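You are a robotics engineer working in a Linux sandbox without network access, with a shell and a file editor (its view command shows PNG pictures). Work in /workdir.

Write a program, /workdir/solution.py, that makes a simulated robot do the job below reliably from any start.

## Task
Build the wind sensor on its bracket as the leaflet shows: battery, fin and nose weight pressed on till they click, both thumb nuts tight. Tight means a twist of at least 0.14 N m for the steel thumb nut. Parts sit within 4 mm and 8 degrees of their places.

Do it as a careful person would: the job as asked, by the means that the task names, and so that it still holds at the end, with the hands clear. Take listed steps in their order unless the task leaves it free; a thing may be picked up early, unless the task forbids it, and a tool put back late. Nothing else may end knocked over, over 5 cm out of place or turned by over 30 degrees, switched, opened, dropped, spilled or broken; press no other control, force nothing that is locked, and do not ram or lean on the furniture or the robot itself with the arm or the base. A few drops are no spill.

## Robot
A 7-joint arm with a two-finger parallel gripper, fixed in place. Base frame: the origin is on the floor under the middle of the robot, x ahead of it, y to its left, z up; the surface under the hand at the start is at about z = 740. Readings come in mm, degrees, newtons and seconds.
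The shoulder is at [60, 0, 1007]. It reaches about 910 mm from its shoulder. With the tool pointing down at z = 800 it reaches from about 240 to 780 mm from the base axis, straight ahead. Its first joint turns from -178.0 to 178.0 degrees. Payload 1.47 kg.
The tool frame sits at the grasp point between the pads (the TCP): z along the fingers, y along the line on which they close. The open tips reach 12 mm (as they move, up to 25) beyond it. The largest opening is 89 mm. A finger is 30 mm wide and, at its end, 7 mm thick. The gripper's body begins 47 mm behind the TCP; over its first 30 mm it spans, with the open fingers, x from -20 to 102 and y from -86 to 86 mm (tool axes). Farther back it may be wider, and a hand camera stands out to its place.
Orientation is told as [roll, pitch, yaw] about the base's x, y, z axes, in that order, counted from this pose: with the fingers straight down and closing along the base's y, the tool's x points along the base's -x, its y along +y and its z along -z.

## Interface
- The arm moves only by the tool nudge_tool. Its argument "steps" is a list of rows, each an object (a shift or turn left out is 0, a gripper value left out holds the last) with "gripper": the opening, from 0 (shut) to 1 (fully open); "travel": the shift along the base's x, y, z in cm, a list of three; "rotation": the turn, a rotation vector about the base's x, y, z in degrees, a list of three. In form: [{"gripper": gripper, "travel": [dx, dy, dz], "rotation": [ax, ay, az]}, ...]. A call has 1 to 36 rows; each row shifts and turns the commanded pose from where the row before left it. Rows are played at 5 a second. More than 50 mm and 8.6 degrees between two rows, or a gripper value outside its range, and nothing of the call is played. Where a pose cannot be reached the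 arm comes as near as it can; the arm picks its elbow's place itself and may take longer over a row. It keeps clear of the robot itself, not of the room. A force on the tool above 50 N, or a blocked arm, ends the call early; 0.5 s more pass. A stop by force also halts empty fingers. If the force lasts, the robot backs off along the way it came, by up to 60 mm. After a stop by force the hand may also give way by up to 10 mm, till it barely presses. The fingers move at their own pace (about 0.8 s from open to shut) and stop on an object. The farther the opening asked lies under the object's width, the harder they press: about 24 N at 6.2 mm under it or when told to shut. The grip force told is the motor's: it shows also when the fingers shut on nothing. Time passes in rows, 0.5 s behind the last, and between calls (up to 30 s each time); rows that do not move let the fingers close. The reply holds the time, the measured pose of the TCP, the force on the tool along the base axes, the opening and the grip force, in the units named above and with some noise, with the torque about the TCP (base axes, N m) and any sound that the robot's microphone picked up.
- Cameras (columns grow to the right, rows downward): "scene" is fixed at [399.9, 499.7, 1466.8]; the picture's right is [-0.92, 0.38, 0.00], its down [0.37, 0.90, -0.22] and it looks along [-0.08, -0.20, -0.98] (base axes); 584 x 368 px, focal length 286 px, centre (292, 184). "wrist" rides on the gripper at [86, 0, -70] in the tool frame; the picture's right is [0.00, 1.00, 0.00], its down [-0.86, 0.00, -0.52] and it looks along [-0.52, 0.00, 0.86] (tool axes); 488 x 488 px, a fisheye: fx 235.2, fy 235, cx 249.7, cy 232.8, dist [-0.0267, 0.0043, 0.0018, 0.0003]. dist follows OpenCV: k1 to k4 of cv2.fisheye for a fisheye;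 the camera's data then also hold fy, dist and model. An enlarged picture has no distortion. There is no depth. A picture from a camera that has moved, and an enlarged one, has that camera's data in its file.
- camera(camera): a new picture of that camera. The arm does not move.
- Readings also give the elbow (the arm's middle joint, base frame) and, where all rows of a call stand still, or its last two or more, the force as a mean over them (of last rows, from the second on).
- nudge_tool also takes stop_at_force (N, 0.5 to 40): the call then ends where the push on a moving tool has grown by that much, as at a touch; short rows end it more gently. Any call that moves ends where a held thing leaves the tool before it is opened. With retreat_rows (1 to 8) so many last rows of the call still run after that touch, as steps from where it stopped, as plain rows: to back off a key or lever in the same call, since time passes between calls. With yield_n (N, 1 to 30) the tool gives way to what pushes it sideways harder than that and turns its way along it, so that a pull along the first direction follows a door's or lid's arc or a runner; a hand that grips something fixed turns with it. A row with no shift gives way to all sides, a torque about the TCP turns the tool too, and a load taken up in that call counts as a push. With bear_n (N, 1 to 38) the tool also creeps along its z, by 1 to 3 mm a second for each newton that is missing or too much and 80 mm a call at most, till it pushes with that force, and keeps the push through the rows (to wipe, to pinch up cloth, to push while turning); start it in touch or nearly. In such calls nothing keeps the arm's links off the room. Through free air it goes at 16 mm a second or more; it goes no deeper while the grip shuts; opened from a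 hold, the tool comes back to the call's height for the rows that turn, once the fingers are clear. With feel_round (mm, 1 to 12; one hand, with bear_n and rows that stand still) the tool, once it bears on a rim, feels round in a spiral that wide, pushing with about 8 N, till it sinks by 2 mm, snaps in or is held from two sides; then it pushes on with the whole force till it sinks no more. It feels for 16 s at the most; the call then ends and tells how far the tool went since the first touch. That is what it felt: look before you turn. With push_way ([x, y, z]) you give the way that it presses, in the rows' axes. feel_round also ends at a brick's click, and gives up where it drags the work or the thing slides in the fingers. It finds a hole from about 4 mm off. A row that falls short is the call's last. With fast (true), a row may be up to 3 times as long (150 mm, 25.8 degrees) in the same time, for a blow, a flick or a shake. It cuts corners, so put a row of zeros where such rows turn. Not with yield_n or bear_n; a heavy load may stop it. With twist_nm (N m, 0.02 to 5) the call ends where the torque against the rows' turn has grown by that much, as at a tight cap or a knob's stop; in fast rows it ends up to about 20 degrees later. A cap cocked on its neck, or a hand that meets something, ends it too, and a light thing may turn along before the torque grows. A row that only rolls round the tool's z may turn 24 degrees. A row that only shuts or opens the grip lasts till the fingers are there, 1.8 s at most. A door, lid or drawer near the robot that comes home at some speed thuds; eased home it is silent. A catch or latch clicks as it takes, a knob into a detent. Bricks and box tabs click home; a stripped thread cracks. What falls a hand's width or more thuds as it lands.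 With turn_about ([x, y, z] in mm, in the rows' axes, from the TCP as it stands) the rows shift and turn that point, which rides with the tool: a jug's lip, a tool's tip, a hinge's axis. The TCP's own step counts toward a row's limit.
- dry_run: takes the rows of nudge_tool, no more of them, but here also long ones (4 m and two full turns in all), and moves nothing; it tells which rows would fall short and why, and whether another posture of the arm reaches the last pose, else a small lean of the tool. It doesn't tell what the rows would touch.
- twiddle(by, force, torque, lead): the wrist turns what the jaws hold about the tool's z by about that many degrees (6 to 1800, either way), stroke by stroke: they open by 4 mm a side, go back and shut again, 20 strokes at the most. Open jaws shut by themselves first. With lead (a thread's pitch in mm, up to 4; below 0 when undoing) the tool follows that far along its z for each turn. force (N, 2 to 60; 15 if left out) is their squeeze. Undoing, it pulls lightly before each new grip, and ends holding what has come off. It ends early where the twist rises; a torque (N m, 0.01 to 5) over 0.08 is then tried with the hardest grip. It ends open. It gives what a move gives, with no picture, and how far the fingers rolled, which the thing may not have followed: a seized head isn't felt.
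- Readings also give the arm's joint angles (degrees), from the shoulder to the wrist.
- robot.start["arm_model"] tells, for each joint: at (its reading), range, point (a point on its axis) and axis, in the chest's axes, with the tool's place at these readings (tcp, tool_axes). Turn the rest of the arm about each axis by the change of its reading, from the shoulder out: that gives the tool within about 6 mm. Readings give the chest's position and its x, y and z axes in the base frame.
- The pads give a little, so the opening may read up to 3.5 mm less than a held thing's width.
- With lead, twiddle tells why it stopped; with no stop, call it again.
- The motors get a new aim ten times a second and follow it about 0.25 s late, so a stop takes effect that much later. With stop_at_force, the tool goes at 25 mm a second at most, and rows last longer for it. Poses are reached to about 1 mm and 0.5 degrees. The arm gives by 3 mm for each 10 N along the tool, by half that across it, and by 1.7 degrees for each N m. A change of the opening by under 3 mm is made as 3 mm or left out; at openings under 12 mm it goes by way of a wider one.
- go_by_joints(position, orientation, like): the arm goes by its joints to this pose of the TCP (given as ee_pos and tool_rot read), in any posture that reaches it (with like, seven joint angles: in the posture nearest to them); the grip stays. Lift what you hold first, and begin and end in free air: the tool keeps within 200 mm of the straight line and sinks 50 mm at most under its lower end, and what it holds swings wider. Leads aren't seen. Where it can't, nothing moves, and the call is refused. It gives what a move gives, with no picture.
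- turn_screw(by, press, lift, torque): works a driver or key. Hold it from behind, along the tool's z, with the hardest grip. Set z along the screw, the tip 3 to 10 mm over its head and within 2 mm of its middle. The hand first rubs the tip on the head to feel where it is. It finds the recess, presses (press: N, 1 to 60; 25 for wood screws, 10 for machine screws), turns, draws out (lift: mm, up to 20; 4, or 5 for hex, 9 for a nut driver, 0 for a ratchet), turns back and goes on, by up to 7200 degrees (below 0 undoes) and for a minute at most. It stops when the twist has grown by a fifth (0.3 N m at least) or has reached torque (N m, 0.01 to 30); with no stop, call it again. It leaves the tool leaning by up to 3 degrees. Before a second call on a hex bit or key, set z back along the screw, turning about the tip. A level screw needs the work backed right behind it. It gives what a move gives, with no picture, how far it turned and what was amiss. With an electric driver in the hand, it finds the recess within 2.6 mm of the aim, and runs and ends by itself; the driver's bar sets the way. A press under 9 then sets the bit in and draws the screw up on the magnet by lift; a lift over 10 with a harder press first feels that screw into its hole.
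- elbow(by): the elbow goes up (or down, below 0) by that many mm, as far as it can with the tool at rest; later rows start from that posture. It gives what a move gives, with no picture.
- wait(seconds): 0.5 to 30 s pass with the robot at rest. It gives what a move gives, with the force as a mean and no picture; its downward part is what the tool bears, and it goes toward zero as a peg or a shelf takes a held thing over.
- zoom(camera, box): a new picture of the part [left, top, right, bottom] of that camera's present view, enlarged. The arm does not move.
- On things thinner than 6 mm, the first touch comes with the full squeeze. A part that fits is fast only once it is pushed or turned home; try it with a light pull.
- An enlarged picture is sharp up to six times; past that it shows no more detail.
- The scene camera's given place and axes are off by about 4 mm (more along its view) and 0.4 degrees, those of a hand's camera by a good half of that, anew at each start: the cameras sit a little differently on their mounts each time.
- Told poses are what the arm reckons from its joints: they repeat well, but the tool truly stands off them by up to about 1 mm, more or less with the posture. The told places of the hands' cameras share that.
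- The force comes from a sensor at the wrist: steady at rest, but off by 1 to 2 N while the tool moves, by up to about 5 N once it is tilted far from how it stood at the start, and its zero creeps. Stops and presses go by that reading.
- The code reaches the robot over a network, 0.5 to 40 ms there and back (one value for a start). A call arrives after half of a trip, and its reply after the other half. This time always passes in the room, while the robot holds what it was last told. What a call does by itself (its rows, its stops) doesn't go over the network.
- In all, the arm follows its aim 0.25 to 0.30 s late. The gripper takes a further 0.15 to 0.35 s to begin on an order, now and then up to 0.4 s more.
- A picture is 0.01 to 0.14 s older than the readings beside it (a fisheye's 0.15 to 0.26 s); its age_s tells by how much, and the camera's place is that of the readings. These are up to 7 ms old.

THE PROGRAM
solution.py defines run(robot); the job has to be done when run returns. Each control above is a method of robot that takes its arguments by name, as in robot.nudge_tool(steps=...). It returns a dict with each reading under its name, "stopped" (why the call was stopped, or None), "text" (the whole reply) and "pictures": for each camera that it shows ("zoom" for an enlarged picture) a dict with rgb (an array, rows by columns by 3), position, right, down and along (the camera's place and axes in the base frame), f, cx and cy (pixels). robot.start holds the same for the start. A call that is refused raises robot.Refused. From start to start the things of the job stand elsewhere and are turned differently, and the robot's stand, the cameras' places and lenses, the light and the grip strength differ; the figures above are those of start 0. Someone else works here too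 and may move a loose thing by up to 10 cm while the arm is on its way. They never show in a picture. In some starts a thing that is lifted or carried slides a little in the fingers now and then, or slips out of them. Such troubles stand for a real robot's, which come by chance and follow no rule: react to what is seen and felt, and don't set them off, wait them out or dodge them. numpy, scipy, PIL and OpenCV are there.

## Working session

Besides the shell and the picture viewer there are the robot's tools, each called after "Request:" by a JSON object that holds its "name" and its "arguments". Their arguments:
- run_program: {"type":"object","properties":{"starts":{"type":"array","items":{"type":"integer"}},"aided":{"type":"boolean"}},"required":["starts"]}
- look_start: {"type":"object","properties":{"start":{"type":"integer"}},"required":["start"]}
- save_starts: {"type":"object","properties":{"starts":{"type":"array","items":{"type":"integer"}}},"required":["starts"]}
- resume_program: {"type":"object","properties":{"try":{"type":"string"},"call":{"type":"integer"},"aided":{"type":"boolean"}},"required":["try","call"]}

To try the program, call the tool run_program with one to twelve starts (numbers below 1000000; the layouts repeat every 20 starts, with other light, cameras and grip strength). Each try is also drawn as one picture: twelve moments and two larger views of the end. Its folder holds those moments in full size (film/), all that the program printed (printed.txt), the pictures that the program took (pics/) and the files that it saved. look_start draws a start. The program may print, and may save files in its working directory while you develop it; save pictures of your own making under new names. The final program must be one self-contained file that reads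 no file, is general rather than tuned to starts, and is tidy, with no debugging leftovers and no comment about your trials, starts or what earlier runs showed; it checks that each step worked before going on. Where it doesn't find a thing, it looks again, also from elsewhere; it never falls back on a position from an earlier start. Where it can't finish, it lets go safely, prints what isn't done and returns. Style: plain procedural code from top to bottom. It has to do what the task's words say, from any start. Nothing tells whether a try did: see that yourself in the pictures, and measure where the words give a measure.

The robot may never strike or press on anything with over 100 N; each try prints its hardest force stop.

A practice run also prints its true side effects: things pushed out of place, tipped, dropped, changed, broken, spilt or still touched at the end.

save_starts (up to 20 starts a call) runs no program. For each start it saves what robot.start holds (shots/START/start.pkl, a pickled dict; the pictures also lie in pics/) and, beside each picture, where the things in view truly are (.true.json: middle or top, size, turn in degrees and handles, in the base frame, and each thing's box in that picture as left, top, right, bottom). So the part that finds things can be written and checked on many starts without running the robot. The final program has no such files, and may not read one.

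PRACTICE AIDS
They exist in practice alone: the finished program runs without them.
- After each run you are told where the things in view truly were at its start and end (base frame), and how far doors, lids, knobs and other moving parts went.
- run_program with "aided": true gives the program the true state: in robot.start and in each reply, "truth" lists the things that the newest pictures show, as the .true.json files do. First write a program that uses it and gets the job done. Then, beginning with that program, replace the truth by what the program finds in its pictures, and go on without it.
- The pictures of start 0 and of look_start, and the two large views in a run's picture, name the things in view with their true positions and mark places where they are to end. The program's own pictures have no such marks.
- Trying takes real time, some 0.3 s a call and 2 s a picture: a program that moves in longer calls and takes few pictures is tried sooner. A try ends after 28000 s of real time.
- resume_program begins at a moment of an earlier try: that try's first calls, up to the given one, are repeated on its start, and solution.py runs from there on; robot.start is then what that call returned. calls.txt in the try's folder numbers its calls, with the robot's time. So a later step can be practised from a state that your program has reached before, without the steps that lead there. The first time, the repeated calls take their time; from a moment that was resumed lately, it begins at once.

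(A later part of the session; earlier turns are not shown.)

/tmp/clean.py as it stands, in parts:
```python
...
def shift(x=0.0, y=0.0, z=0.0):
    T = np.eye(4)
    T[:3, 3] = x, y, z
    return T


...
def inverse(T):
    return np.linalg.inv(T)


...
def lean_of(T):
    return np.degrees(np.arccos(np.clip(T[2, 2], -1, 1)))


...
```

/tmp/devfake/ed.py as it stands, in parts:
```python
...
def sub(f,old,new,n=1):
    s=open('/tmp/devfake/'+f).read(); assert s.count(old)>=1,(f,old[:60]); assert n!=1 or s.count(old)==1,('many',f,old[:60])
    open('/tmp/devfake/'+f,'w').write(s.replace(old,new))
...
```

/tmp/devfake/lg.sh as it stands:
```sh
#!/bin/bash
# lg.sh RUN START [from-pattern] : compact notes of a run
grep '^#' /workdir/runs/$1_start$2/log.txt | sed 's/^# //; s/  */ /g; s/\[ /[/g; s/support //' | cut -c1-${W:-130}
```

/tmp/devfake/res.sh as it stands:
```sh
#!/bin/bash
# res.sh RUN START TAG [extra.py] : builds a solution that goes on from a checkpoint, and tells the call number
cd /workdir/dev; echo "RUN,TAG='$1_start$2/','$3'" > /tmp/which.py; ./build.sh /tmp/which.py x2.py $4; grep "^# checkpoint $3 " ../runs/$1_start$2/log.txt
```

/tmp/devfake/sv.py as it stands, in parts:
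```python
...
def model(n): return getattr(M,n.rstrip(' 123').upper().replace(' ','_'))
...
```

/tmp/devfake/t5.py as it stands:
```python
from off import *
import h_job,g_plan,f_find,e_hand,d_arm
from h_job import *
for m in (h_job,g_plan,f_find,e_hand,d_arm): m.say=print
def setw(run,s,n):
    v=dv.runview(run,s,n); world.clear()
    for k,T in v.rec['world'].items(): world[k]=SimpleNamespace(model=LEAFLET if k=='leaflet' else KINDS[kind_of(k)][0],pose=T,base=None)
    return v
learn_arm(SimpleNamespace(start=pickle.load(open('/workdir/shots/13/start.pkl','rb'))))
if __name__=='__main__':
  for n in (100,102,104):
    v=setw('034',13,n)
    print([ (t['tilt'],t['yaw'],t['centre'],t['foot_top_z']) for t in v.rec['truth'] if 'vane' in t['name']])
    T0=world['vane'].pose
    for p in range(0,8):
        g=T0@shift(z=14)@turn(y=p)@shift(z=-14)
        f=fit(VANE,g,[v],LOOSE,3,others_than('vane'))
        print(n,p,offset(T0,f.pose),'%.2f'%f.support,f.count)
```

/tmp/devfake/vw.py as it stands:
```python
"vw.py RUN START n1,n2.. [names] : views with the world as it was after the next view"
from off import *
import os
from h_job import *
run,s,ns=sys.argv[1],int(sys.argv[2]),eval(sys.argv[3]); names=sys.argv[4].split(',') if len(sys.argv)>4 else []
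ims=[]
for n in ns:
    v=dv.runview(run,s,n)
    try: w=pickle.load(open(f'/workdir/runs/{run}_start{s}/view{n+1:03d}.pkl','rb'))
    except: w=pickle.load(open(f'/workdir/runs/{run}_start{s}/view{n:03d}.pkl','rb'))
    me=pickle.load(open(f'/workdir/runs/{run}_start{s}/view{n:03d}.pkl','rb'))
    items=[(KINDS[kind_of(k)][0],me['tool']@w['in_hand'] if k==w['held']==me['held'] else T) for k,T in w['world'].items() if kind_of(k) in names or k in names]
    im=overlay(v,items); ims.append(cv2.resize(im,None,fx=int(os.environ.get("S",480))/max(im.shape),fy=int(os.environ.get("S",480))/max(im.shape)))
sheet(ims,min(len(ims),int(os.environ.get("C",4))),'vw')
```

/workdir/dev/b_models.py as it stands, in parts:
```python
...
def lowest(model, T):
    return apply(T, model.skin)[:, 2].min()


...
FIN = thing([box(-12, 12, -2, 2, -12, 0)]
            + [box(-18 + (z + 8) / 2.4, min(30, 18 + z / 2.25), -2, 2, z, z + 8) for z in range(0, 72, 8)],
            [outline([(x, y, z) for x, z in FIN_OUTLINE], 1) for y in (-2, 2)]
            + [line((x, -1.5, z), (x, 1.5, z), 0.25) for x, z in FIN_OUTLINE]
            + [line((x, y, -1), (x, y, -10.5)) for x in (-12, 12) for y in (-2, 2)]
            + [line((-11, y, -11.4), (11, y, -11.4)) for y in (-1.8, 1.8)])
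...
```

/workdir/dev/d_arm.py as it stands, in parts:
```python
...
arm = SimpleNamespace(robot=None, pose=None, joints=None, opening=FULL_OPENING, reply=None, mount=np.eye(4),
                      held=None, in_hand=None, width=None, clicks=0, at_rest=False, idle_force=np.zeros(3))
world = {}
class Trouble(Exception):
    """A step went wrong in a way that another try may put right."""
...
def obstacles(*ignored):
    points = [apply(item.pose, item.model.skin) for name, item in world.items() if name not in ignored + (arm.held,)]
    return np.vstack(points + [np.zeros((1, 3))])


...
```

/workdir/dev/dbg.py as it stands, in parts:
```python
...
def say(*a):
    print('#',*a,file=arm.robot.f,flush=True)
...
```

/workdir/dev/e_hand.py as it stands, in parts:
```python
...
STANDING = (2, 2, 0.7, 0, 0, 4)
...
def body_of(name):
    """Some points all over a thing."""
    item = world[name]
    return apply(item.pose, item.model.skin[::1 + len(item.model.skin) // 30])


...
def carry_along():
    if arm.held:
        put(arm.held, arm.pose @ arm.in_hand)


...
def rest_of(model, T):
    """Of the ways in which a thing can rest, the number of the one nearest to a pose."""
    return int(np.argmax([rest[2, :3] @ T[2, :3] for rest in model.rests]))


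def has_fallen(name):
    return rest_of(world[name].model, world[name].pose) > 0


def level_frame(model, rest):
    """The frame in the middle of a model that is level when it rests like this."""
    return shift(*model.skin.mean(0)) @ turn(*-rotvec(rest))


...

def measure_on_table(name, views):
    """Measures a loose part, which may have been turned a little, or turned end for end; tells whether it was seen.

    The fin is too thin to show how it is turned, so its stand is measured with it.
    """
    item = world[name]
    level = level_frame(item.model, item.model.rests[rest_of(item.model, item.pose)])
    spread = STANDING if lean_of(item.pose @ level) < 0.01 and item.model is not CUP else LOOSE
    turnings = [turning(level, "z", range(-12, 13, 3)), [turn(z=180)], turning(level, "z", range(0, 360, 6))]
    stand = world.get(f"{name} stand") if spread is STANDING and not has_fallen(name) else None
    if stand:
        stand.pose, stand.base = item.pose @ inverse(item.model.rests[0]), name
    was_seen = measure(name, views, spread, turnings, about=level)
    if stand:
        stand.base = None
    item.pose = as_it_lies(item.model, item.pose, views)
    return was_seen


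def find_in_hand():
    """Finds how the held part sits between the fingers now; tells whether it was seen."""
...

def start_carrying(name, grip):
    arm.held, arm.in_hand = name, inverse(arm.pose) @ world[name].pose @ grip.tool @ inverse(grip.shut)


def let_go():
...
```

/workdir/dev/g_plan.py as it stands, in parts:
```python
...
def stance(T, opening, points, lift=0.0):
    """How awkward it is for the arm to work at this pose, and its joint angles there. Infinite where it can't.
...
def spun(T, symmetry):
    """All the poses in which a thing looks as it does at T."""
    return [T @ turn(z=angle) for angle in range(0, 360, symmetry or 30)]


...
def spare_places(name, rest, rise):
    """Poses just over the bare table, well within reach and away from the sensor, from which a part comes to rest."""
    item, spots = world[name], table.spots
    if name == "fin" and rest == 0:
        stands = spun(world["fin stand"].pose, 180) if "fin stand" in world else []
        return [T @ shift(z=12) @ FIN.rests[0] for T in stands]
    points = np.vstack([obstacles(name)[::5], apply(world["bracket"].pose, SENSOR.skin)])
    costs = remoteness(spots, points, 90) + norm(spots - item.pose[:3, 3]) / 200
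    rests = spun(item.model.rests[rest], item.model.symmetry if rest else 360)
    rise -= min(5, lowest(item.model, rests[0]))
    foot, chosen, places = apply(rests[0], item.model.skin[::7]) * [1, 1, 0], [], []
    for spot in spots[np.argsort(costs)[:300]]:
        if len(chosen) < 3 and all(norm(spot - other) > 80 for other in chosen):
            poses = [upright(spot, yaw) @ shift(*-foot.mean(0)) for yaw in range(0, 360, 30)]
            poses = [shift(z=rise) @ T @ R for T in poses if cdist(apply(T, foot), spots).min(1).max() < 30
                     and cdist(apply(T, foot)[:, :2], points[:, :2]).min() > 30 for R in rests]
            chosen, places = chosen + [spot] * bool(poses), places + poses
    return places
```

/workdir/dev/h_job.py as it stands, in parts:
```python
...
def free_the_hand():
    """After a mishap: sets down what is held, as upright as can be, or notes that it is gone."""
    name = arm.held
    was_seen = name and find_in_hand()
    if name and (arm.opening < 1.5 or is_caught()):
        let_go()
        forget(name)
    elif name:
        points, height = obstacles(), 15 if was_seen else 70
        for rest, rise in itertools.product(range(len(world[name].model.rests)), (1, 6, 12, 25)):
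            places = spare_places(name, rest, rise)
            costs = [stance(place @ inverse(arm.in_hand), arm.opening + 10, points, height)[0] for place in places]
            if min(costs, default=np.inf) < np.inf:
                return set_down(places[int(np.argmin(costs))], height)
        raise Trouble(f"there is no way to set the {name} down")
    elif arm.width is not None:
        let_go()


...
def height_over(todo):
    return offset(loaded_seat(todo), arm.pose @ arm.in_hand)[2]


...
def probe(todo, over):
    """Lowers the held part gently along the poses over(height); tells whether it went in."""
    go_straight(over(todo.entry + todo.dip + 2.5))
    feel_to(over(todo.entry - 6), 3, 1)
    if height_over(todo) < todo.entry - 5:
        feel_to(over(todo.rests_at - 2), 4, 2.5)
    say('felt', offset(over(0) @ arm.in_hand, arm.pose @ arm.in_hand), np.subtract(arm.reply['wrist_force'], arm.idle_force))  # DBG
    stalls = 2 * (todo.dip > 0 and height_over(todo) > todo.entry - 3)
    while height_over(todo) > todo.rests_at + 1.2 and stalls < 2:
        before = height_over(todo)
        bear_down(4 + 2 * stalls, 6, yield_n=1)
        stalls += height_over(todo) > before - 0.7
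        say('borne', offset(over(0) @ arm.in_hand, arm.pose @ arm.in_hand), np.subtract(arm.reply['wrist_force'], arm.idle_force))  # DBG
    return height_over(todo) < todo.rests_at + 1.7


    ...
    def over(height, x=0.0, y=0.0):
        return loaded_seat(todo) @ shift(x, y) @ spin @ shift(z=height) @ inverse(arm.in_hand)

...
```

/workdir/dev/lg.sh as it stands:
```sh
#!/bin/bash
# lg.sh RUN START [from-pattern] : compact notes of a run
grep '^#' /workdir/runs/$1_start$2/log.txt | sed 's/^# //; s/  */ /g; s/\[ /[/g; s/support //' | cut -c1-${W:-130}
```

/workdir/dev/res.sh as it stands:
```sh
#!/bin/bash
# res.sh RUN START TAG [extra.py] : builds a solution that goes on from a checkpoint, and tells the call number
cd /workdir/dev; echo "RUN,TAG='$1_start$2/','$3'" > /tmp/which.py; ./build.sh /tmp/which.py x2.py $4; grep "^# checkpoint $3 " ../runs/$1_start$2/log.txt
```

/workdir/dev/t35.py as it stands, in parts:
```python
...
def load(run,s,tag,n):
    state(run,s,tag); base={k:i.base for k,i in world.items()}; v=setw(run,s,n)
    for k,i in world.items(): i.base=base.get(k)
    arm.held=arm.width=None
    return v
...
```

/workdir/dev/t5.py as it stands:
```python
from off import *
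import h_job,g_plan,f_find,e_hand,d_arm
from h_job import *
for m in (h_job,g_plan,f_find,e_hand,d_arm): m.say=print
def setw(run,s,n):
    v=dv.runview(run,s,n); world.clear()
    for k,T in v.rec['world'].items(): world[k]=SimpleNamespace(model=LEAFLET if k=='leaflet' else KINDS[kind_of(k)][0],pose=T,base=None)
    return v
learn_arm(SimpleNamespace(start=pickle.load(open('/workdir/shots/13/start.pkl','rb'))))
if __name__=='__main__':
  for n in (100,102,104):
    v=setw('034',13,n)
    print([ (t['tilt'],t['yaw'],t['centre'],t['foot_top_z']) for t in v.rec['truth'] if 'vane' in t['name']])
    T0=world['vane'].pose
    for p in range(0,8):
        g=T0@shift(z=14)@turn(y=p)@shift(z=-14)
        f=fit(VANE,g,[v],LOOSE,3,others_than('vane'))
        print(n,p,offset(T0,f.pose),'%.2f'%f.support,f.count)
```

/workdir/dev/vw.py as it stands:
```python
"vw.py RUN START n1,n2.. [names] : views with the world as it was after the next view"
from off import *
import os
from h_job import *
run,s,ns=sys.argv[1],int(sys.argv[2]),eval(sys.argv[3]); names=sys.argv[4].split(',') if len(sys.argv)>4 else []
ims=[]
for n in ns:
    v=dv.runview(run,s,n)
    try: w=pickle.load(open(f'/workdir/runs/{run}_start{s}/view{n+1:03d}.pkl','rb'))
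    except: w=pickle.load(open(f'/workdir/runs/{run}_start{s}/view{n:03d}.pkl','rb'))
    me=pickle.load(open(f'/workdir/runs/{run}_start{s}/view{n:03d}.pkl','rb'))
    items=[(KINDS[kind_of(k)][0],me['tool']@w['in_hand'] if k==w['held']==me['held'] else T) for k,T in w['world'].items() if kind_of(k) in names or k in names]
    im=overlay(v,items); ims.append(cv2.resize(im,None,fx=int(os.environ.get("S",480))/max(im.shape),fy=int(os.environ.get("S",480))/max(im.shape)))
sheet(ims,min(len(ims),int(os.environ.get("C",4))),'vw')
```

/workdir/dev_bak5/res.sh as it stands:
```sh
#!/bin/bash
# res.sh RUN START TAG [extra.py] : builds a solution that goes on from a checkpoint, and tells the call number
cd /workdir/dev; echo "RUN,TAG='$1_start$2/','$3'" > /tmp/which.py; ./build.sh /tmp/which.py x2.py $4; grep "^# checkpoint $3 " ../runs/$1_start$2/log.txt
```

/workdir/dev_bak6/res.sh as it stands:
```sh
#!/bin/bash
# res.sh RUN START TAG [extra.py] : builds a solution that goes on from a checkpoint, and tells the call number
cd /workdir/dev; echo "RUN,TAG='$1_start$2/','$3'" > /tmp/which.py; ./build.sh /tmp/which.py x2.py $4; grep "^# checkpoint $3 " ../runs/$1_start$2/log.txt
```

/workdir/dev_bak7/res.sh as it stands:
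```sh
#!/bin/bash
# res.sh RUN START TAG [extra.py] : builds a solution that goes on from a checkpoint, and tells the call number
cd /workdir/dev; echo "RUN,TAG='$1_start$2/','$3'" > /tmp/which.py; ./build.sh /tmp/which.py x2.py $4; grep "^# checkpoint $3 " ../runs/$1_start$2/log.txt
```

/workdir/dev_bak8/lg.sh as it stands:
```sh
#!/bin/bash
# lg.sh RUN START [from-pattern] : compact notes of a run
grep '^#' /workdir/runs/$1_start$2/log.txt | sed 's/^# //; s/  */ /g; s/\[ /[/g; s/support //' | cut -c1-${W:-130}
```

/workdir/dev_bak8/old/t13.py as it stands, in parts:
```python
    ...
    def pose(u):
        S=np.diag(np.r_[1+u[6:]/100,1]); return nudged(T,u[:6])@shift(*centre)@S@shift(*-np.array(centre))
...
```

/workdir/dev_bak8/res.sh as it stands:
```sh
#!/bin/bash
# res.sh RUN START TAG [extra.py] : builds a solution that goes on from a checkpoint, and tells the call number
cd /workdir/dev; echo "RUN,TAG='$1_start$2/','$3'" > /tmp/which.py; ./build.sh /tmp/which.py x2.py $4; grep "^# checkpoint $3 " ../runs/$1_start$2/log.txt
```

```bash
cd /workdir/dev; cat > p1.py <<'E'
from ed import *
sub('e_hand.py','''def measure_on_table(name, views):''','''def stand_under(name):
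    """The fin's stand while the fin is in it; else None."""
    return world.get(f"{name} stand") if lean_of(world[name].pose) < 0.01 else None


def measure_on_table(name, views):''')
sub('e_hand.py','''    item = world[name]
    level = level_frame(item.model, item.model.rests[rest_of(item.model, item.pose)])''','''    item, stand = world[name], stand_under(name)
    level = level_frame(item.model, item.model.rests[rest_of(item.model, item.pose)])''')
sub('e_hand.py','''    stand = world.get(f"{name} stand") if spread is STANDING and not has_fallen(name) else None
''','')
sub('e_hand.py','''item.pose @ inverse(item.model.rests[0]), name''','''item.pose @ inverse(FIN.rests[0]), name''')
sub('h_job.py','''    start_carrying(name, grip)
    if plan.out.any()''','''    start_carrying(name, grip)
    if stand := stand_under(name):
        stand.pose = arm.pose @ arm.in_hand @ inverse(FIN.rests[0])
    if plan.out.any()''')
sub('h_job.py','''    return height_over(todo) < todo.rests_at + 1.7
''','''    if height_over(todo) < -2.5:
        find_in_hand()
        say('gave way', height_over(todo))  # DBG
    return height_over(todo) < todo.rests_at + 1.7 + todo.dip / 8
''')
sub('h_job.py','''    """Lowers the held part gently along the poses over(height); tells whether it went in."""''','''    """Lowers the held part gently along the poses over(height); tells whether it went in.

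    Where the hand sinks deeper than the part can, the part has given way in the fingers and is measured anew.
    """''')
sub('h_job.py','''itertools.product(range(len(world[name].model.rests)), (1, 6, 12, 25)):''','''itertools.product([*range(len(world[name].model.rests)), None], (1, 6, 12, 25)):''')
sub('g_plan.py','''    """Poses just over the bare table, well within reach and away from the sensor, from which a part comes to rest."""''','''    """Poses just over the bare table, well within reach and away from the sensor, from which a part comes to rest.

    With None for the number of its rest, the part leans as it does now.
    """''')
sub('g_plan.py','''    rests = spun(item.model.rests[rest], item.model.symmetry if rest else 360)
''','''    lying = shift(*-item.pose[:3, 3]) @ item.pose if rest is None else item.model.rests[rest]
    rests = spun(lying, item.model.symmetry if rest else 360)
''')
E
python3 p1.py; cat > t42.py <<'E'
from t35 import *
v=load('050',197,'11',139)
arm.held='fin'; arm.in_hand=v.rec['in_hand']; arm.opening=4.0; arm.width=4; arm.pose=v.rec['tool']; carry_along()
pts=obstacles()
for rise in (1,6):
  pls=spare_places('fin',None,rise)
  cs=[stance(pl@inverse(arm.in_hand),14,pts,15)[0] for pl in pls]; i=np.argmin(cs); print(len(pls),np.round(cs,1),pls[i],lowest(FIN,pls[i]))
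E
OMP_NUM_THREADS=1 python3 t42.py; cat chaos.py; cat x2.py
```

```text
36 [1.8 2.1 3.  5.5 2.5 2.  1.9 2.1 inf inf inf 1.9 1.7 2.  4.3 4.2 2.  1.7 1.7 inf inf inf inf inf inf 1.7 8.4 2.9 1.5 1.4 inf inf inf inf inf inf] [[   0.3    -0.95    0.02  696.22]
 [   0.95    0.3     0.05 -131.7 ]
 [  -0.06    0.      1.    753.68]
 [   0.      0.      0.      1.  ]] 741.0
36 [1.8 2.1 3.  5.6 2.5 2.  1.9 2.1 inf inf 2.5 1.9 1.6 2.  4.3 4.2 2.  1.7 1.7 inf inf inf inf inf inf 1.7 8.3 2.9 1.5 1.3 inf inf inf inf inf inf] [[   0.3    -0.95    0.02  696.22]
 [   0.95    0.3     0.05 -131.7 ]
 [  -0.06    0.      1.    758.68]
 [   0.      0.      0.      1.  ]] 746.0
_follow,_pick,_probe,_persist,_learn=follow,pick,probe,persist,learn_arm
CH=SimpleNamespace(due=None,count=0,rng=None,P=0.35,MAX=4,kinds=collections.Counter())
def learn_arm(robot):
    _learn(robot); CH.rng=np.random.default_rng(int(abs(robot.start['pictures']['wrist']['rgb'].astype(int).sum()))%100000)
def slip():
    CH.count+=1; CH.kinds[kind_of(arm.held)]+=1; k=kind_of(arm.held); say('CHAOS',arm.held,CH.due,'height %.0f'%(arm.pose[2,3]-TABLE)); CH.due=None
    set_grip(arm.opening+14); set_grip(0)
    raise Trouble('chaos')
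def pick(plan):
    _pick(plan); CH.due=None
    if CH.rng.random()<CH.P/(1+2*CH.kinds[kind_of(plan.name)]) and CH.count<CH.MAX: CH.due=CH.rng.choice(['now','way','way','way','over'])
    if CH.due=='now': slip()
def follow(kind,way,halvings=2):
    if arm.held and CH.due=='way' and kind=='joints' and len(way)>6:
        due,CH.due=CH.due,None; _follow(kind,way[:CH.rng.integers(3,len(way))]); CH.due=due; slip()
    _follow(kind,way,halvings)
def probe(todo,over):
    if CH.due: slip()
    return _probe(todo,over)
def persist(action,*a):
    try: return _persist(action,*a)
    except Trouble as e:
        say('GAVE UP',e); told('')
        raise
def run(robot):
    global FIRST
    restore(robot,RUN,TAG); FIRST=int(TAG)
    try: build(); print('built')
    except Trouble as e: print('Not finished',e)
    withdraw()
```

```bash
cd /workdir/dev; cat > x4.py <<'E'
_probe2=probe; ONCE=[1]
def probe(todo,over):
    if ONCE:
        ONCE.pop(); del world['fin stand']; raise Trouble('test')
    return _probe2(todo,over)
E
./res.sh 050 197 11 x4.py
```

```text
# checkpoint 11 486
```

Request:
{"name": "resume_program", "arguments": {"try": "050_start197", "call": 486, "aided": true}}

```text
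start 197: the program ran to its end; ended at 1263 s after 206 calls; force stops 0; side effects: none; picture: runs/051_start197/film.png
truly, at the start (base frame, mm): bearing middle [488.0, 41.0, 751.0], turned -106.0 degrees; bearing middle [612.0, 94.0, 751.0], turned 23.0 degrees; rotor hub middle [573.0, 454.0, 754.0], turned 166.0 degrees; wind cup middle [370.0, 282.0, 748.0], turned -38.0 degrees; wind cup middle [306.0, 544.0, 748.0], turned -145.0 degrees; wind cup middle [486.0, 232.0, 748.0], turned -79.0 degrees; vane arm middle [721.0, -29.0, 754.0], turned -19.0 degrees; tail fin middle [928.0, -55.0, 787.0], turned -44.0 degrees; sensor battery middle [710.0, 264.0, 756.0], turned -73.0 degrees; steel thumb nut middle [606.0, 352.0, 748.0], turned -65.0 degrees
truly, at the end (base frame, mm): bearing middle [721.0, 85.0, 831.0], turned -92.0 degrees; bearing middle [552.0, 255.0, 797.0], turned -43.0 degrees; rotor hub middle [552.0, 255.0, 822.0], turned -166.0 degrees; wind cup middle [603.0, 246.0, 827.0], turned -16.0 degrees; wind cup middle [534.0, 304.0, 826.0], turned 104.0 degrees; wind cup middle [519.0, 215.0, 827.0], turned -136.0 degrees; vane arm middle [744.0, 62.0, 856.0], turned -45.0 degrees; tail fin middle [803.0, 3.0, 888.0], turned -46.0 degrees; nose weight middle [684.0, 122.0, 865.0], turned -111.0 degrees; sensor battery middle [636.0, 170.0, 798.0], turned 136.0 degrees; steel thumb nut middle [721.0, 85.0, 879.0], turned -14.0 degrees; steel thumb nut middle [552.0, 255.0, 845.0], turned -80.0 degrees
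fit_part: test
built
```

```bash
cd /workdir/dev; W=170 ./lg.sh 051 197 | head -50; ./res.sh 050 198 6
```

```text
checkpoint 11 486
plan fin 22.035414830139207 17.1 -30 [0. 0. 0.]
swing vane -30 vane 0.24270461650117747
measure vane 0 [0.16 0.26 0.35 0.66 0.29 -0.18] 0.92 299
measure vane 1 [0.04 -0.26 -0.01 0.17 -0.03 0.01] 0.89 278
measure fin 2 [0.04 -0.01 0.62 0. 0. -0.46] 0.97 246
measure fin 3 [-0.21 0.18 0.15 0.14 0.23 0.26] 0.99 138
measure fin 4 [-0.15 0.35 0.07 0.4 0.08 0.01] 1.00 153
measure vane 6 [-0.49 -0.83 -0.62 -0.86 2.14 1.89] 1.00 19
measure vane 8 [-0.29 -0.99 -0.6 -1.06 0.36 0.01] 0.95 519
measure fin 9 [0.55 0.25 -0.27 0.15 -0.22 -0.21] 0.74 162
measure fin 10 [0.68 -0.09 -0.23 -0.08 0.21 -0.12] 0.82 162
TROUBLE test
measure fin 11 [0.12 -0. -0.02 -0.03 0.37 -0.04] 0.90 164
REFUSED go_by_joints it found no way there; nothing moved {'position': [694.3, -139.6, 862.4], 'orientation': [0.9, 45.0, -106.7], 'like': [-26.5, 47.3, 0.0, 72.9, 46.5, 
measure fin 12 [0.26 -0.05 -0.02 0.03 0.41 -0.04] 0.69 163
measure fin 13 [32.07 -1.97 0.98 4.45 2.97 179.6 ] 0.65 171
measure fin 14 [3.64 1.01 -0.81 -3.14 -4.75 179.32] 0.49 470
pick_out fin stand 17 1 0.93 1.00 116 17 [921.17 -52.02 740.19] [0. 0. 1.]
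identify fin 18 [714.37 -81.3 752. ] 0.72 0.55 0.72 0.67 0.72 0.53 0.51 0.56 0.67 0.57 0.66 0.59 0.67 0.49 0.72 0.17 0.58 0.20 0.22
identified 0.72 766 [705.35 -108.27 756.55] [-0.92 0.02 0.39]
plan fin 9.83350200641526 7.2 60 [0. 0. 0.]
swing vane 60 vane 0.5833657512922443
measure vane 21 [0.33 0.72 0.76 1.19 -0.39 -0.26] 0.94 298
measure vane 22 [0.21 0.98 -0.4 -0.19 0.01 -0.14] 0.87 277
measure fin 23 [-2.13 -0.09 0.84 0.05 2.83 -0.01] 1.00 248
measure fin 24 [-0.14 0.35 0.16 -0.12 -0.24 -0.33] 1.00 132
REFUSED go_by_joints it found no way there; nothing moved {'position': [828.4, 51.1, 1050.2], 'orientation': [0.2, -32.8, -17.3], 'like': [6.9, 40.7, 0.0, 57.6, -16.1, 52
REFUSED go_by_joints it found no way there; nothing moved {'position': [828.4, 51.1, 1050.2], 'orientation': [0.2, -32.8, -17.3], 'like': [6.9, 40.7, 0.0, 57.6, -16.1, 52
measure fin 25 [-0.04 0.04 0.06 0. -0.1 -0.08] 1.00 122
measure vane 27 [-0.07 -0.5 -0.26 -0.25 -0.06 -0.07] 0.98 284
measure fin 28 [-0. -0. -0.01 -0.04 -0.04 0.01] 1.00 121
felt [-1.42 -0.15 10.28 0.05 -0.07 -0.15] [-1.3 -0.3 0.6]
felt [-0.62 0.03 9.66 -0.04 0.13 0.09] [-1.7 -0.4 1.1]
felt [-0.36 -0.24 10.79 0.05 -0.27 0.05] [-0.1 -0.1 1.2]
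felt [1.25 -0.07 11.02 -0.04 0.23 0.09] [0.1 -0.5 1.3]
felt [-0.06 -0.27 10.95 0.04 0.03 0.05] [-0.4 -0.5 1.2]
felt [0.09 0.17 9.53 -0.04 0.03 0.09] [-1.5 -0.3 1. ]
felt [1.35 -0.63 10.84 0.04 -0.07 0.05] [-0.2 -0.2 1.4]
felt [0.75 0.44 1.68 0.04 -0.07 0.05] [0.9 -0.9 1.3]
measure vane 30 [-1.27 -0.14 0.1 -0.19 2.25 1.15] 0.80 366
measure fin 31 [-0.37 0.08 -2.08 -0.26 0.31 -1.74] 0.99 205
sits fin [-0.37 0.08 -2.08] 0.40510260773414536
checkpoint e 632
measure hub 32 [0.23 0.51 0.05 0.45 0.11 -0.91] 0.91 316
measure hub 34 [-0.48 -0.06 0. 0.15 1.1 0.13] 0.95 328
review cup 3 33 [0.5 -0.21 -0.35 -0.97 3.57 -0.65] 0.9021558
sits cup 3 [0.5 -0.21 -0.35] 3.6959154304693174
measure hub 36 [0.18 0.08 0.13 -0.22 -0.04 -0.11] 0.93 386
measure hub 38 [-0.2 -0.11 -0.08 -0.6 -0.94 -0.22] 0.90 282
# checkpoint 6 320
```

Request:
{"name": "resume_program", "arguments": {"try": "050_start198", "call": 320, "aided": true}}

```text
start 198: the program ran to its end; ended at 1556 s after 471 calls; force stops 0; side effects: none; picture: runs/052_start198/film.png
truly, at the start (base frame, mm): bearing middle [500.0, -209.0, 751.0], turned -155.0 degrees; rotor hub middle [686.0, -8.0, 754.0], turned 164.0 degrees; wind cup middle [408.0, -172.0, 748.0], turned 44.0 degrees; wind cup middle [430.0, 233.0, 750.0], turned 76.0 degrees; wind cup middle [492.0, -107.0, 748.0], turned 127.0 degrees; vane arm middle [598.0, -395.0, 754.0], turned -7.0 degrees; tail fin middle [678.0, -558.0, 787.0], turned -96.0 degrees; nose weight middle [526.0, -338.0, 751.0], turned 18.0 degrees; sensor battery middle [527.0, -522.0, 756.0], turned 136.0 degrees; steel thumb nut middle [462.0, -385.0, 748.0], turned 107.0 degrees; steel thumb nut middle [385.0, -91.0, 748.0], turned -115.0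 degrees
truly, at the end (base frame, mm): bearing middle [570.0, -350.0, 831.0], turned 120.0 degrees; rotor hub middle [570.0, -110.0, 822.0], turned 148.0 degrees; wind cup middle [517.0, -113.0, 826.0], turned 178.0 degrees; wind cup middle [599.0, -153.0, 827.0], turned -62.0 degrees; wind cup middle [593.0, -63.0, 826.0], turned 58.0 degrees; vane arm middle [570.0, -383.0, 855.0], turned -91.0 degrees; tail fin middle [678.0, -558.0, 787.0], turned -96.0 degrees; nose weight middle [563.0, -385.0, 750.0], turned -63.0 degrees; sensor battery middle [570.0, -230.0, 798.0], turned -90.0 degrees; steel thumb nut middle [570.0, -110.0, 845.0], turned 106.0 degrees; steel thumb nut middle [570.0, -350.0, 879.0], turned -115.0 degrees
fit_part: stopped on the way (stopped in row 5: the held thing left the tool; the commanded pose is now the measured one)
fit_part: the nut 1 doesn't seem to sit right
fit_part: the nut 2 doesn't seem to sit right
fit_part: the nose is no longer where it was
fit_part: the nose isn't seen in the hand
fit_part: there is no way to take the nose
fit_part: there is no way to take the nose
fit_part: there is no way to take the nose
fit_part: there is no way to take the nose
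fit_part: there is no way to take the nose
fit_part: there is no way to take the nose
fit_part: there is no way to take the nose
fit_part: there is no way to take the nose
fit_part: there is no way to take the nose
fit_part: there is no way to take the nose
Not finished there is no way to take the nose
```

```bash
cd /workdir/dev; W=170 ./lg.sh 052 198 | cut -c1-150 | sed -n '1,30p;/checkpoint 8/,$p' | head -150; sed -n 1,60p b_models.py
```

```text
checkpoint 6 320
plan cup 3 1.8603305421834428 0.0 -60 [0. 0. 0.]
swing hub -60 cup 2 4.042761933552042
measure hub 0 [0.27 0.43 -0.01 -0.23 -0.08 -0.1 ] 0.89 492
measure hub 1 [-0.3 -0.36 0.14 -0.26 0.82 2.18] 0.89 466
measure cup 3 2 [-0.86 -0.25 0.21 -0.01 0.04 0.05] 0.99 380
measure cup 3 3 [-0.07 -0.17 -0.05 -0.13 -0.05 0.13] 0.98 355
measure cup 3 4 [0.09 -0.12 -0.03 0.07 0.08 -0.08] 0.92 352
measure hub 5 [-1.41 0.43 -0.51 -0.61 0.48 0. ] 0.82 131
measure cup 3 6 [0.05 -0.08 -0.01 0.02 -0.04 0.01] 0.91 353
felt [-0.14 0.17 6.15 -0.06 0.14 -0.29] [-0.6 -0.5 1. ]
borne [0.11 0.31 1.36 0.34 0.64 -0.18] [-0.2 -1.1 -0.3]
borne [1.19 1.92 -4.73 1.05 1.44 -0.18] [-0.4 -1.4 5.8]
measure cup 3 7 [-0.69 -1.56 1.89 -0.18 2.08 1.56] 0.92 271
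gave way -2.9445484862103513
measure hub 8 [1.52 0.13 0.51 2.17 -1.29 2.18] 0.88 643
measure cup 3 9 [-0.18 -0.56 -0.27 -0.88 0.95 -0.58] 0.98 203
sits cup 3 [-0.18 -0.56 -0.27] 1.2974349758927701
checkpoint 7 367
measure hub 10 [-0.19 -0.24 -0.24 -0.14 0.31 0.09] 0.90 637
swing hub 22.07404006539626 cup 3 3.5537220057206187
measure hub 11 [0.35 -0.11 0.33 -0.82 0.21 -0.37] 0.87 543
measure hub 12 [0.11 0.01 0.2 0.39 -0.28 -0.47] 0.86 511
plan vane 5.769189639071184 3.2 0 [0. 0. 0.]
measure vane 13 [2.07 -0.24 -0.46 0. 0. -0.46] 0.84 437
measure vane 14 [-0.63 0.03 0.24 0.98 0.4 0.43] 0.89 491
TROUBLE stopped on the way (stopped in row 5: the held thing left the tool; the commanded pose is now the measured one)
measure nut 1 18 [1.71 -0.48 -0.09 0. 0. -0. ] 0.99 271
measure nose 20 [0.71 -0.38 -0.2 0. 0. 0. ] 0.99 134
measure bracket 22 [-0.77 1.11 -0.13 0. 0. 0. ] 0.94 137
checkpoint 8 466
plan nut 1 0.6386147481680148 0.0 0 [0. 0. 0.]
measure nut 1 41 [0.18 -0.36 0.25 0. 0. -0. ] 0.99 136
measure nut 1 42 [0.16 -0.31 0.31 0.65 0.1 0. ] 0.98 122
measure nut 1 43 [-0.01 0.01 -0.02 0. -0.03 -0. ] 0.99 123
measure bracket 44 [0.86 -0.67 0.04 0. 0. 0. ] 0.79 25
measure nut 1 45 [-0. -0.02 0.02 -0.02 0. -0. ] 0.99 123
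felt [0.09 -0.29 6.54 0.23 0.17 -0.06] [-0.4 -0.6 0.4]
twiddle None 980.0 131.39999999999998 [0.02, -0.06, -0.03]
twiddle None 930.0 131.70000000000005 [-0.02, -0.02, -0.03]
twiddle the grip shut on nothing 237.0 135.29999999999995 [-0.03, 0.0, -0.02]
measure nut 1 46 [0.2 -0.05 0.81 0.41 0.75 0. ] 1.00 136
sits nut 1 [0.05 0.2 0.81] 0.8519744595272327
TROUBLE the nut 1 doesn't seem to sit right
measure bracket 47 [0. -0. 0. 0. 0. 0.] 0.00 0
measure bracket 49 [0. -0. 0. 0. 0. 0.] 0.00 0
review nut 1 48 [-0.1 0.43 -0.29 1.37 -0.01 -0. ] 0.97630143
sits nut 1 [-0.43 -0.1 -0.29] 1.3713923041570582
measure nut 1 51 [0.12 -0.81 1.05 -0.72 0.46 -0. ] 0.99 136
twiddle the twist at the wrist rose to the torque asked for 1.0 125.70000000000005 [-0.01, -0.01, -0.02]
measure nut 1 52 [0.15 -0.21 0.5 0.58 0.38 -0. ] 0.99 136
sits nut 1 [0.21 0.15 0.5 ] 0.6907156254198963
checkpoint 9 516
plan nut 2 0.14174663927492542 0.0 0 [0. 0. 0.]
measure nut 2 53 [-0.03 -0.29 0.77 0. 0. -0. ] 1.00 136
measure nut 2 54 [0.14 -0.46 0.2 0.67 0.17 0. ] 0.99 129
measure nut 2 55 [0.07 0.03 -0.16 -0.07 -0.02 0.01] 1.00 130
measure bracket 56 [-0.7 0.34 0.01 0. 0. 0. ] 0.97 182
measure nut 2 57 [0.06 0. -0.01 -0.02 -0.15 0. ] 1.00 130
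felt [0.75 -0.66 6.43 -0.22 -0.2 0.15] [0.2 0. 1.6]
twiddle None 1010.0 165.70000000000005 [-0.03, -0.02, -0.02]
twiddle None 910.0 166.29999999999995 [-0.06, -0.03, -0.02]
twiddle the grip shut on nothing 131.0 168.79999999999995 [-0.06, -0.05, -0.02]
measure nut 2 58 [0.38 -0.69 0.71 0.65 0.39 -0. ] 0.96 137
sits nut 2 [0.69 0.38 0.71] 0.75358995995307
TROUBLE the nut 2 doesn't seem to sit right
measure nose 59 [0.21 0.2 -0.31 0. 0. 0. ] 0.99 133
measure bracket 61 [-0.22 -0.08 -0.21 0. 0. 0. ] 0.93 141
measure bracket 63 [-0. 0.38 0.08 0. 0. 0. ] 0.97 112
review nut 2 62 [0.25 -0.3 0.36 0.29 0.22 -0. ] 0.98636246
sits nut 2 [0.3 0.25 0.36] 0.3641832347269308
measure nut 2 65 [0.12 -0.25 0.33 0.31 0.33 -0. ] 0.99 136
twiddle the twist at the wrist rose to the torque asked for 84.0 160.70000000000005 [-0.03, 0.02, -0.03]
measure nut 2 66 [0.18 -0.96 0.4 0.43 0.13 -0. ] 0.97 136
sits nut 2 [0.96 0.18 0.4 ] 0.45131439416001273
checkpoint 10 574
plan nose 6.578541594928216 4.8 0 [0. 0. 0.]
measure nose 67 [0.23 0.32 0.04 0. 0. -0. ] 0.09 75
measure nose 68 [8.38 3.15 0.03 0. 0. 3. ] 0.05 135
TROUBLE the nose is no longer where it was
identify nose 71 [510.23 -405.33 752. ] 0.73 0.88 0.69 0.71 0.87 0.70 0.72 0.88 0.73 0.70 0.56 0.88 0.72 0.70 0.88 0.87 0.44 0.48
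identified 0.88 230 [511.48 -406.22 738.32] [-0.01 0. 1. ]
plan nose 2.351007191342239 1.6 0 [0. 0. 0.]
measure nose 74 [0.69 -0.25 0.89 0.11 -0.12 -0. ] 1.00 78
TROUBLE the nose isn't seen in the hand
identify nose 78 [559.98 -381.22 752. ] 0.67 0.96 0.60 0.57 0.70 0.97 0.60 0.50 0.62 0.96 0.96 0.52 0.51 0.52 0.97 0.64 0.84 0.58
identified 0.97 94 [571.63 -378.21 747.81] [-0.56 -0.83 -0.02]
TROUBLE there is no way to take the nose
identify nose 82 [558.72 -384.08 752. ] 0.68 0.54 0.68 0.60 0.53 0.70 0.93 0.91 0.59 0.51 0.47 0.45 0.95 0.61 0.95 0.66 0.85 0.62
identified 0.95 103 [571.22 -378.28 747.64] [0.03 1. 0.01]
TROUBLE there is no way to take the nose
identify nose 86 [555.38 -386.07 752. ] 0.55 0.58 0.61 0.54 0.62 0.47 0.55 0.54 0.56 0.47 0.63 0.60 0.63 0.53 0.65 0.64 0.96 0.63
identified 0.96 108 [571.33 -378.53 750.07] [0. 1. 0.]
TROUBLE there is no way to take the nose
identify nose 90 [560.49 -382.23 752. ] 0.56 0.66 0.56 0.64 0.63 0.53 0.57 0.56 0.50 0.56 0.60 0.61 0.53 0.43 0.76 0.59 0.90 0.54
identified 0.90 203 [570.66 -378.45 749.09] [0. 1. 0.]
TROUBLE there is no way to take the nose
identify nose 94 [560.84 -382.89 752. ] 0.53 0.60 0.53 0.61 0.62 0.53 0.57 0.57 0.61 0.62 0.55 0.51 0.46 0.60 0.65 0.64 0.90 0.60
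identified 0.90 175 [570.6 -378.22 749.15] [0. 1. 0.]
TROUBLE there is no way to take the nose
identify nose 98 [558.91 -381.65 752. ] 0.53 0.71 0.66 0.63 0.58 0.54 0.55 0.63 0.67 0.64 0.45 0.59 0.53 0.62 0.75 0.63 0.84 0.62
identified 0.84 101 [570.43 -378.52 749.51] [0. 1. 0.]
TROUBLE there is no way to take the nose
identify nose 102 [558.08 -382.67 752. ] 0.61 0.50 0.88 0.50 0.69 0.69 0.62 0.88 0.67 0.88 0.52 0.50 0.61 0.91 0.91 0.62 0.87 0.60
identified 0.91 117 [571.34 -378.29 748.37] [0.46 0.89 -0.01]
TROUBLE there is no way to take the nose
identify nose 106 [560.4 -382.37 752. ] 0.58 0.52 0.69 0.79 0.60 0.72 0.61 0.67 0.52 0.66 0.59 0.47 0.61 0.66 0.84 0.71 1.00 0.69
identify nose 110 [565.06 -381.95 752. ] 0.59 0.50 0.52 0.43 0.61 0.65 0.49 0.59 0.47 0.63 0.48 0.60 0.61 0.59 0.67 0.60 0.86 0.57
identified 0.86 174 [570.46 -378.26 748.99] [0. 1. 0.]
TROUBLE there is no way to take the nose
identify nose 114 [556.27 -384.85 752. ] 0.63 0.62 0.58 0.58 0.52 0.59 0.71 0.54 0.67 0.59 0.53 0.60 0.63 0.53 0.73 0.60 0.98 0.67
identified 0.98 97 [571.56 -378.42 749.62] [0. 1. 0.]
TROUBLE there is no way to take the nose
identify nose 118 [560.69 -381.32 752. ] 0.48 0.56 0.54 0.52 0.60 0.54 0.56 0.55 0.50 0.56 0.56 0.55 0.39 0.47 0.69 0.57 0.89 0.55
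identified 0.89 195 [570.58 -378.4 749.31] [0. 1. 0.]
TROUBLE there is no way to take the nose
from a_geom import *
# ---------------------------------------------------------------- the things

def skin(solids, step):
    """Points all over the surfaces of the solids."""
    points = []
    for s in solids:
        axes = [np.linspace(a, b, int(np.ceil((b - a) / step)) + 1) for a, b in zip(s.lo, s.hi)]
        grid = np.stack(np.meshgrid(*axes), -1).reshape(-1, 3)
        grid = grid[((grid == s.lo) | (grid == s.hi)).any(1)]
        if s.radius:
            out = (grid - s.centre) * s.round_in
            grid = grid - out * (1 - s.radius / (norm(out) + 1e-9)).clip(min=0)[:, None]
        points.append(grid)
    return np.vstack(points)


def thing(solids, edges, rounds=(), step=3.5, symmetry=360):
    """A model: its solids, its sharp edges, and the round solids whose silhouettes show."""
    return SimpleNamespace(solids=list(solids), edges=list(edges), rounds=list(rounds),
                           skin=skin(solids, step), symmetry=symmetry, rests=[np.eye(4)], riders=[])


def lowest(model, T):
    return apply(T, model.skin)[:, 2].min()


def may_lie(model, *tumbles):
    """Adds the ways in which a part can come to lie when it falls, the least turned first."""
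    model.rests += [shift(z=-lowest(model, T)) @ T for T in tumbles]


def frame_of(x, y, hole_x, hole_y, z0, z1, at=0.0):
    """Four walls round a rectangular hole."""
    return [box(at - x, at + x, -y, -hole_y, z0, z1), box(at - x, at + x, hole_y, y, z0, z1),
            box(at - x, at - hole_x, -y, y, z0, z1), box(at + hole_x, at + x, -y, y, z0, z1)]


POSTS = [cylinder(19.95, 26, 55, -120), cylinder(19.95, 26, 89, 120),
         cylinder(2.87, 56, 105.5, -120), cylinder(2.87, 90, 139.5, 120)]
BRACKET = thing(
    [box(-48, 48, -35, 35, 0, 6), cylinder(14, 6, 26), box(-102, 102, -10, 10, 26, 42), box(-23, 23, -16, 16, 26, 42)]
    + frame_of(23.3, 16.3, 19.4, 12.4, 42, 55) + POSTS,
    [rectangle(-11.1, -6.9, -4.1, 4.1, 42.05, step=0.7), rectangle(6.9, 11.1, -4.1, 4.1, 42.05, step=0.7),
     circle(2, 105.8, -120), circle(2, 139.8, 120), circle(12.54, 55.9, -120), circle(12.54, 89.9, 120),
     circle(19.97, 54.3, -120), circle(19.97, 88.3, 120), rectangle(-19.5, 19.5, -12.5, 12.5, 56),
     rectangle(-23.3, 23.3, -16.3, 16.3, 54.5, 4), rectangle(-47.7, 47.7, -34.7, 34.7, 5.7, 9, 3),
     circle(20, 26, -120), circle(20, 26, 120)], POSTS)


def round_thing(steps, circles, symmetry=0):
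    """A turned part: (radius, foot, top) of each step, and (radius, height) of each circular edge."""
    solids = [cylinder(*step) for step in steps]
    return thing(solids, [circle(*c) for c in circles], solids, symmetry=symmetry)


BATTERY = thing([box(-18, 18, -11, 11, 0, 32)], [box_edges(-17.8, 17.8, -10.8, 10.8, 0.2, 31.9, 1.5)], symmetry=180)
BEARING = round_thing([(11, 0, 21.2)],
                      [(8.92, 22.05), (5.6, 22.05), (3.33, 21), (10.97, 21.3), (11, 0.45), (8.92, 0), (5.6, 0)])
NUT = round_thing([(13.9, 4, 15), (8, 0, 4)], [(12.92, 16), (3.92, 16), (3.3, 15.3), (13.7, 4), (7.8, 0), (4.4, 0)])
```

```bash
cd /workdir/dev; sed -n 60,68p b_models.py; S=400 C=4 python3 vw.py 052 198 '[77,78,79,80,90,91,92,93,114,115,116,117]' 'nose'; cat > t42.py <<'E'
from t5 import *
for n in (67,71,74,75,76,77,78,80,82,86,90,114,118):
    v=setw('052',198,n)
    print(n,v.pose[:3,3].round(0),[(t['centre'],t['yaw'],t['tilt']) for t in v.rec['truth'] if 'nose' in t['name']])
E
OMP_NUM_THREADS=1 python3 t42.py
```

```text
NUT = round_thing([(13.9, 4, 15), (8, 0, 4)], [(12.92, 16), (3.92, 16), (3.3, 15.3), (13.7, 4), (7.8, 0), (4.4, 0)])
NOSE = round_thing([(10, 0, 15.5), (7.5, 15.5, 21)], [(8, 20.1), (10, 0.2), (5.5, 0), (4.3, 1.2)])
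del NOSE.rounds[1]

SOCKETS = [turn(z=angle) @ shift(18.4, 0, 14) for angle in (30, 150, 270)]
SOCKET_MOUTH = [rectangle(-6.23, 6.23, -6.23, 6.23, 0, step=1), rectangle(-5.2, 5.2, -5.2, 5.2, -1, step=1)]
HUB = round_thing([(27.95, 0, 13.2), (9, 14, 27.9)],
                  [(27.94, 13.2), (27.94, 0), (8.98, 27.45), (3.8, 28), (9, 14), (4.2, 0)], 120)
HUB.edges += [moved_edge(socket, edge) for socket in SOCKETS for edge in SOCKET_MOUTH]
67 [ 395. -334.  844.] [([513.0, -408.0, 751.0], 6.0, 0)]
71 [ 552. -452.  910.] [([513.0, -408.0, 751.0], 6.0, 0)]
74 [ 422. -455.  872.] [([513.0, -408.0, 751.0], 6.0, 0)]
75 [ 427. -453.  852.] [([563.0, -385.0, 750.0], -63.0, 90)]
76 [ 427. -453.  852.] [([563.0, -385.0, 750.0], -63.0, 90)]
77 [ 463. -379. 1186.] [([563.0, -385.0, 750.0], -63.0, 90)]
78 [ 451. -405.  960.] [([563.0, -385.0, 750.0], -63.0, 90)]
80 [ 602. -305.  972.] [([563.0, -385.0, 750.0], -63.0, 90)]
82 [ 447. -405.  959.] [([563.0, -385.0, 750.0], -63.0, 90)]
86 [ 488. -441.  972.] [([563.0, -385.0, 750.0], -63.0, 90)]
90 [ 438. -388.  954.] [([563.0, -385.0, 750.0], -63.0, 90)]
114 [ 492. -443.  972.] [([563.0, -385.0, 750.0], -63.0, 90)]
118 [ 440. -388.  955.] [([563.0, -385.0, 750.0], -63.0, 90)]
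```

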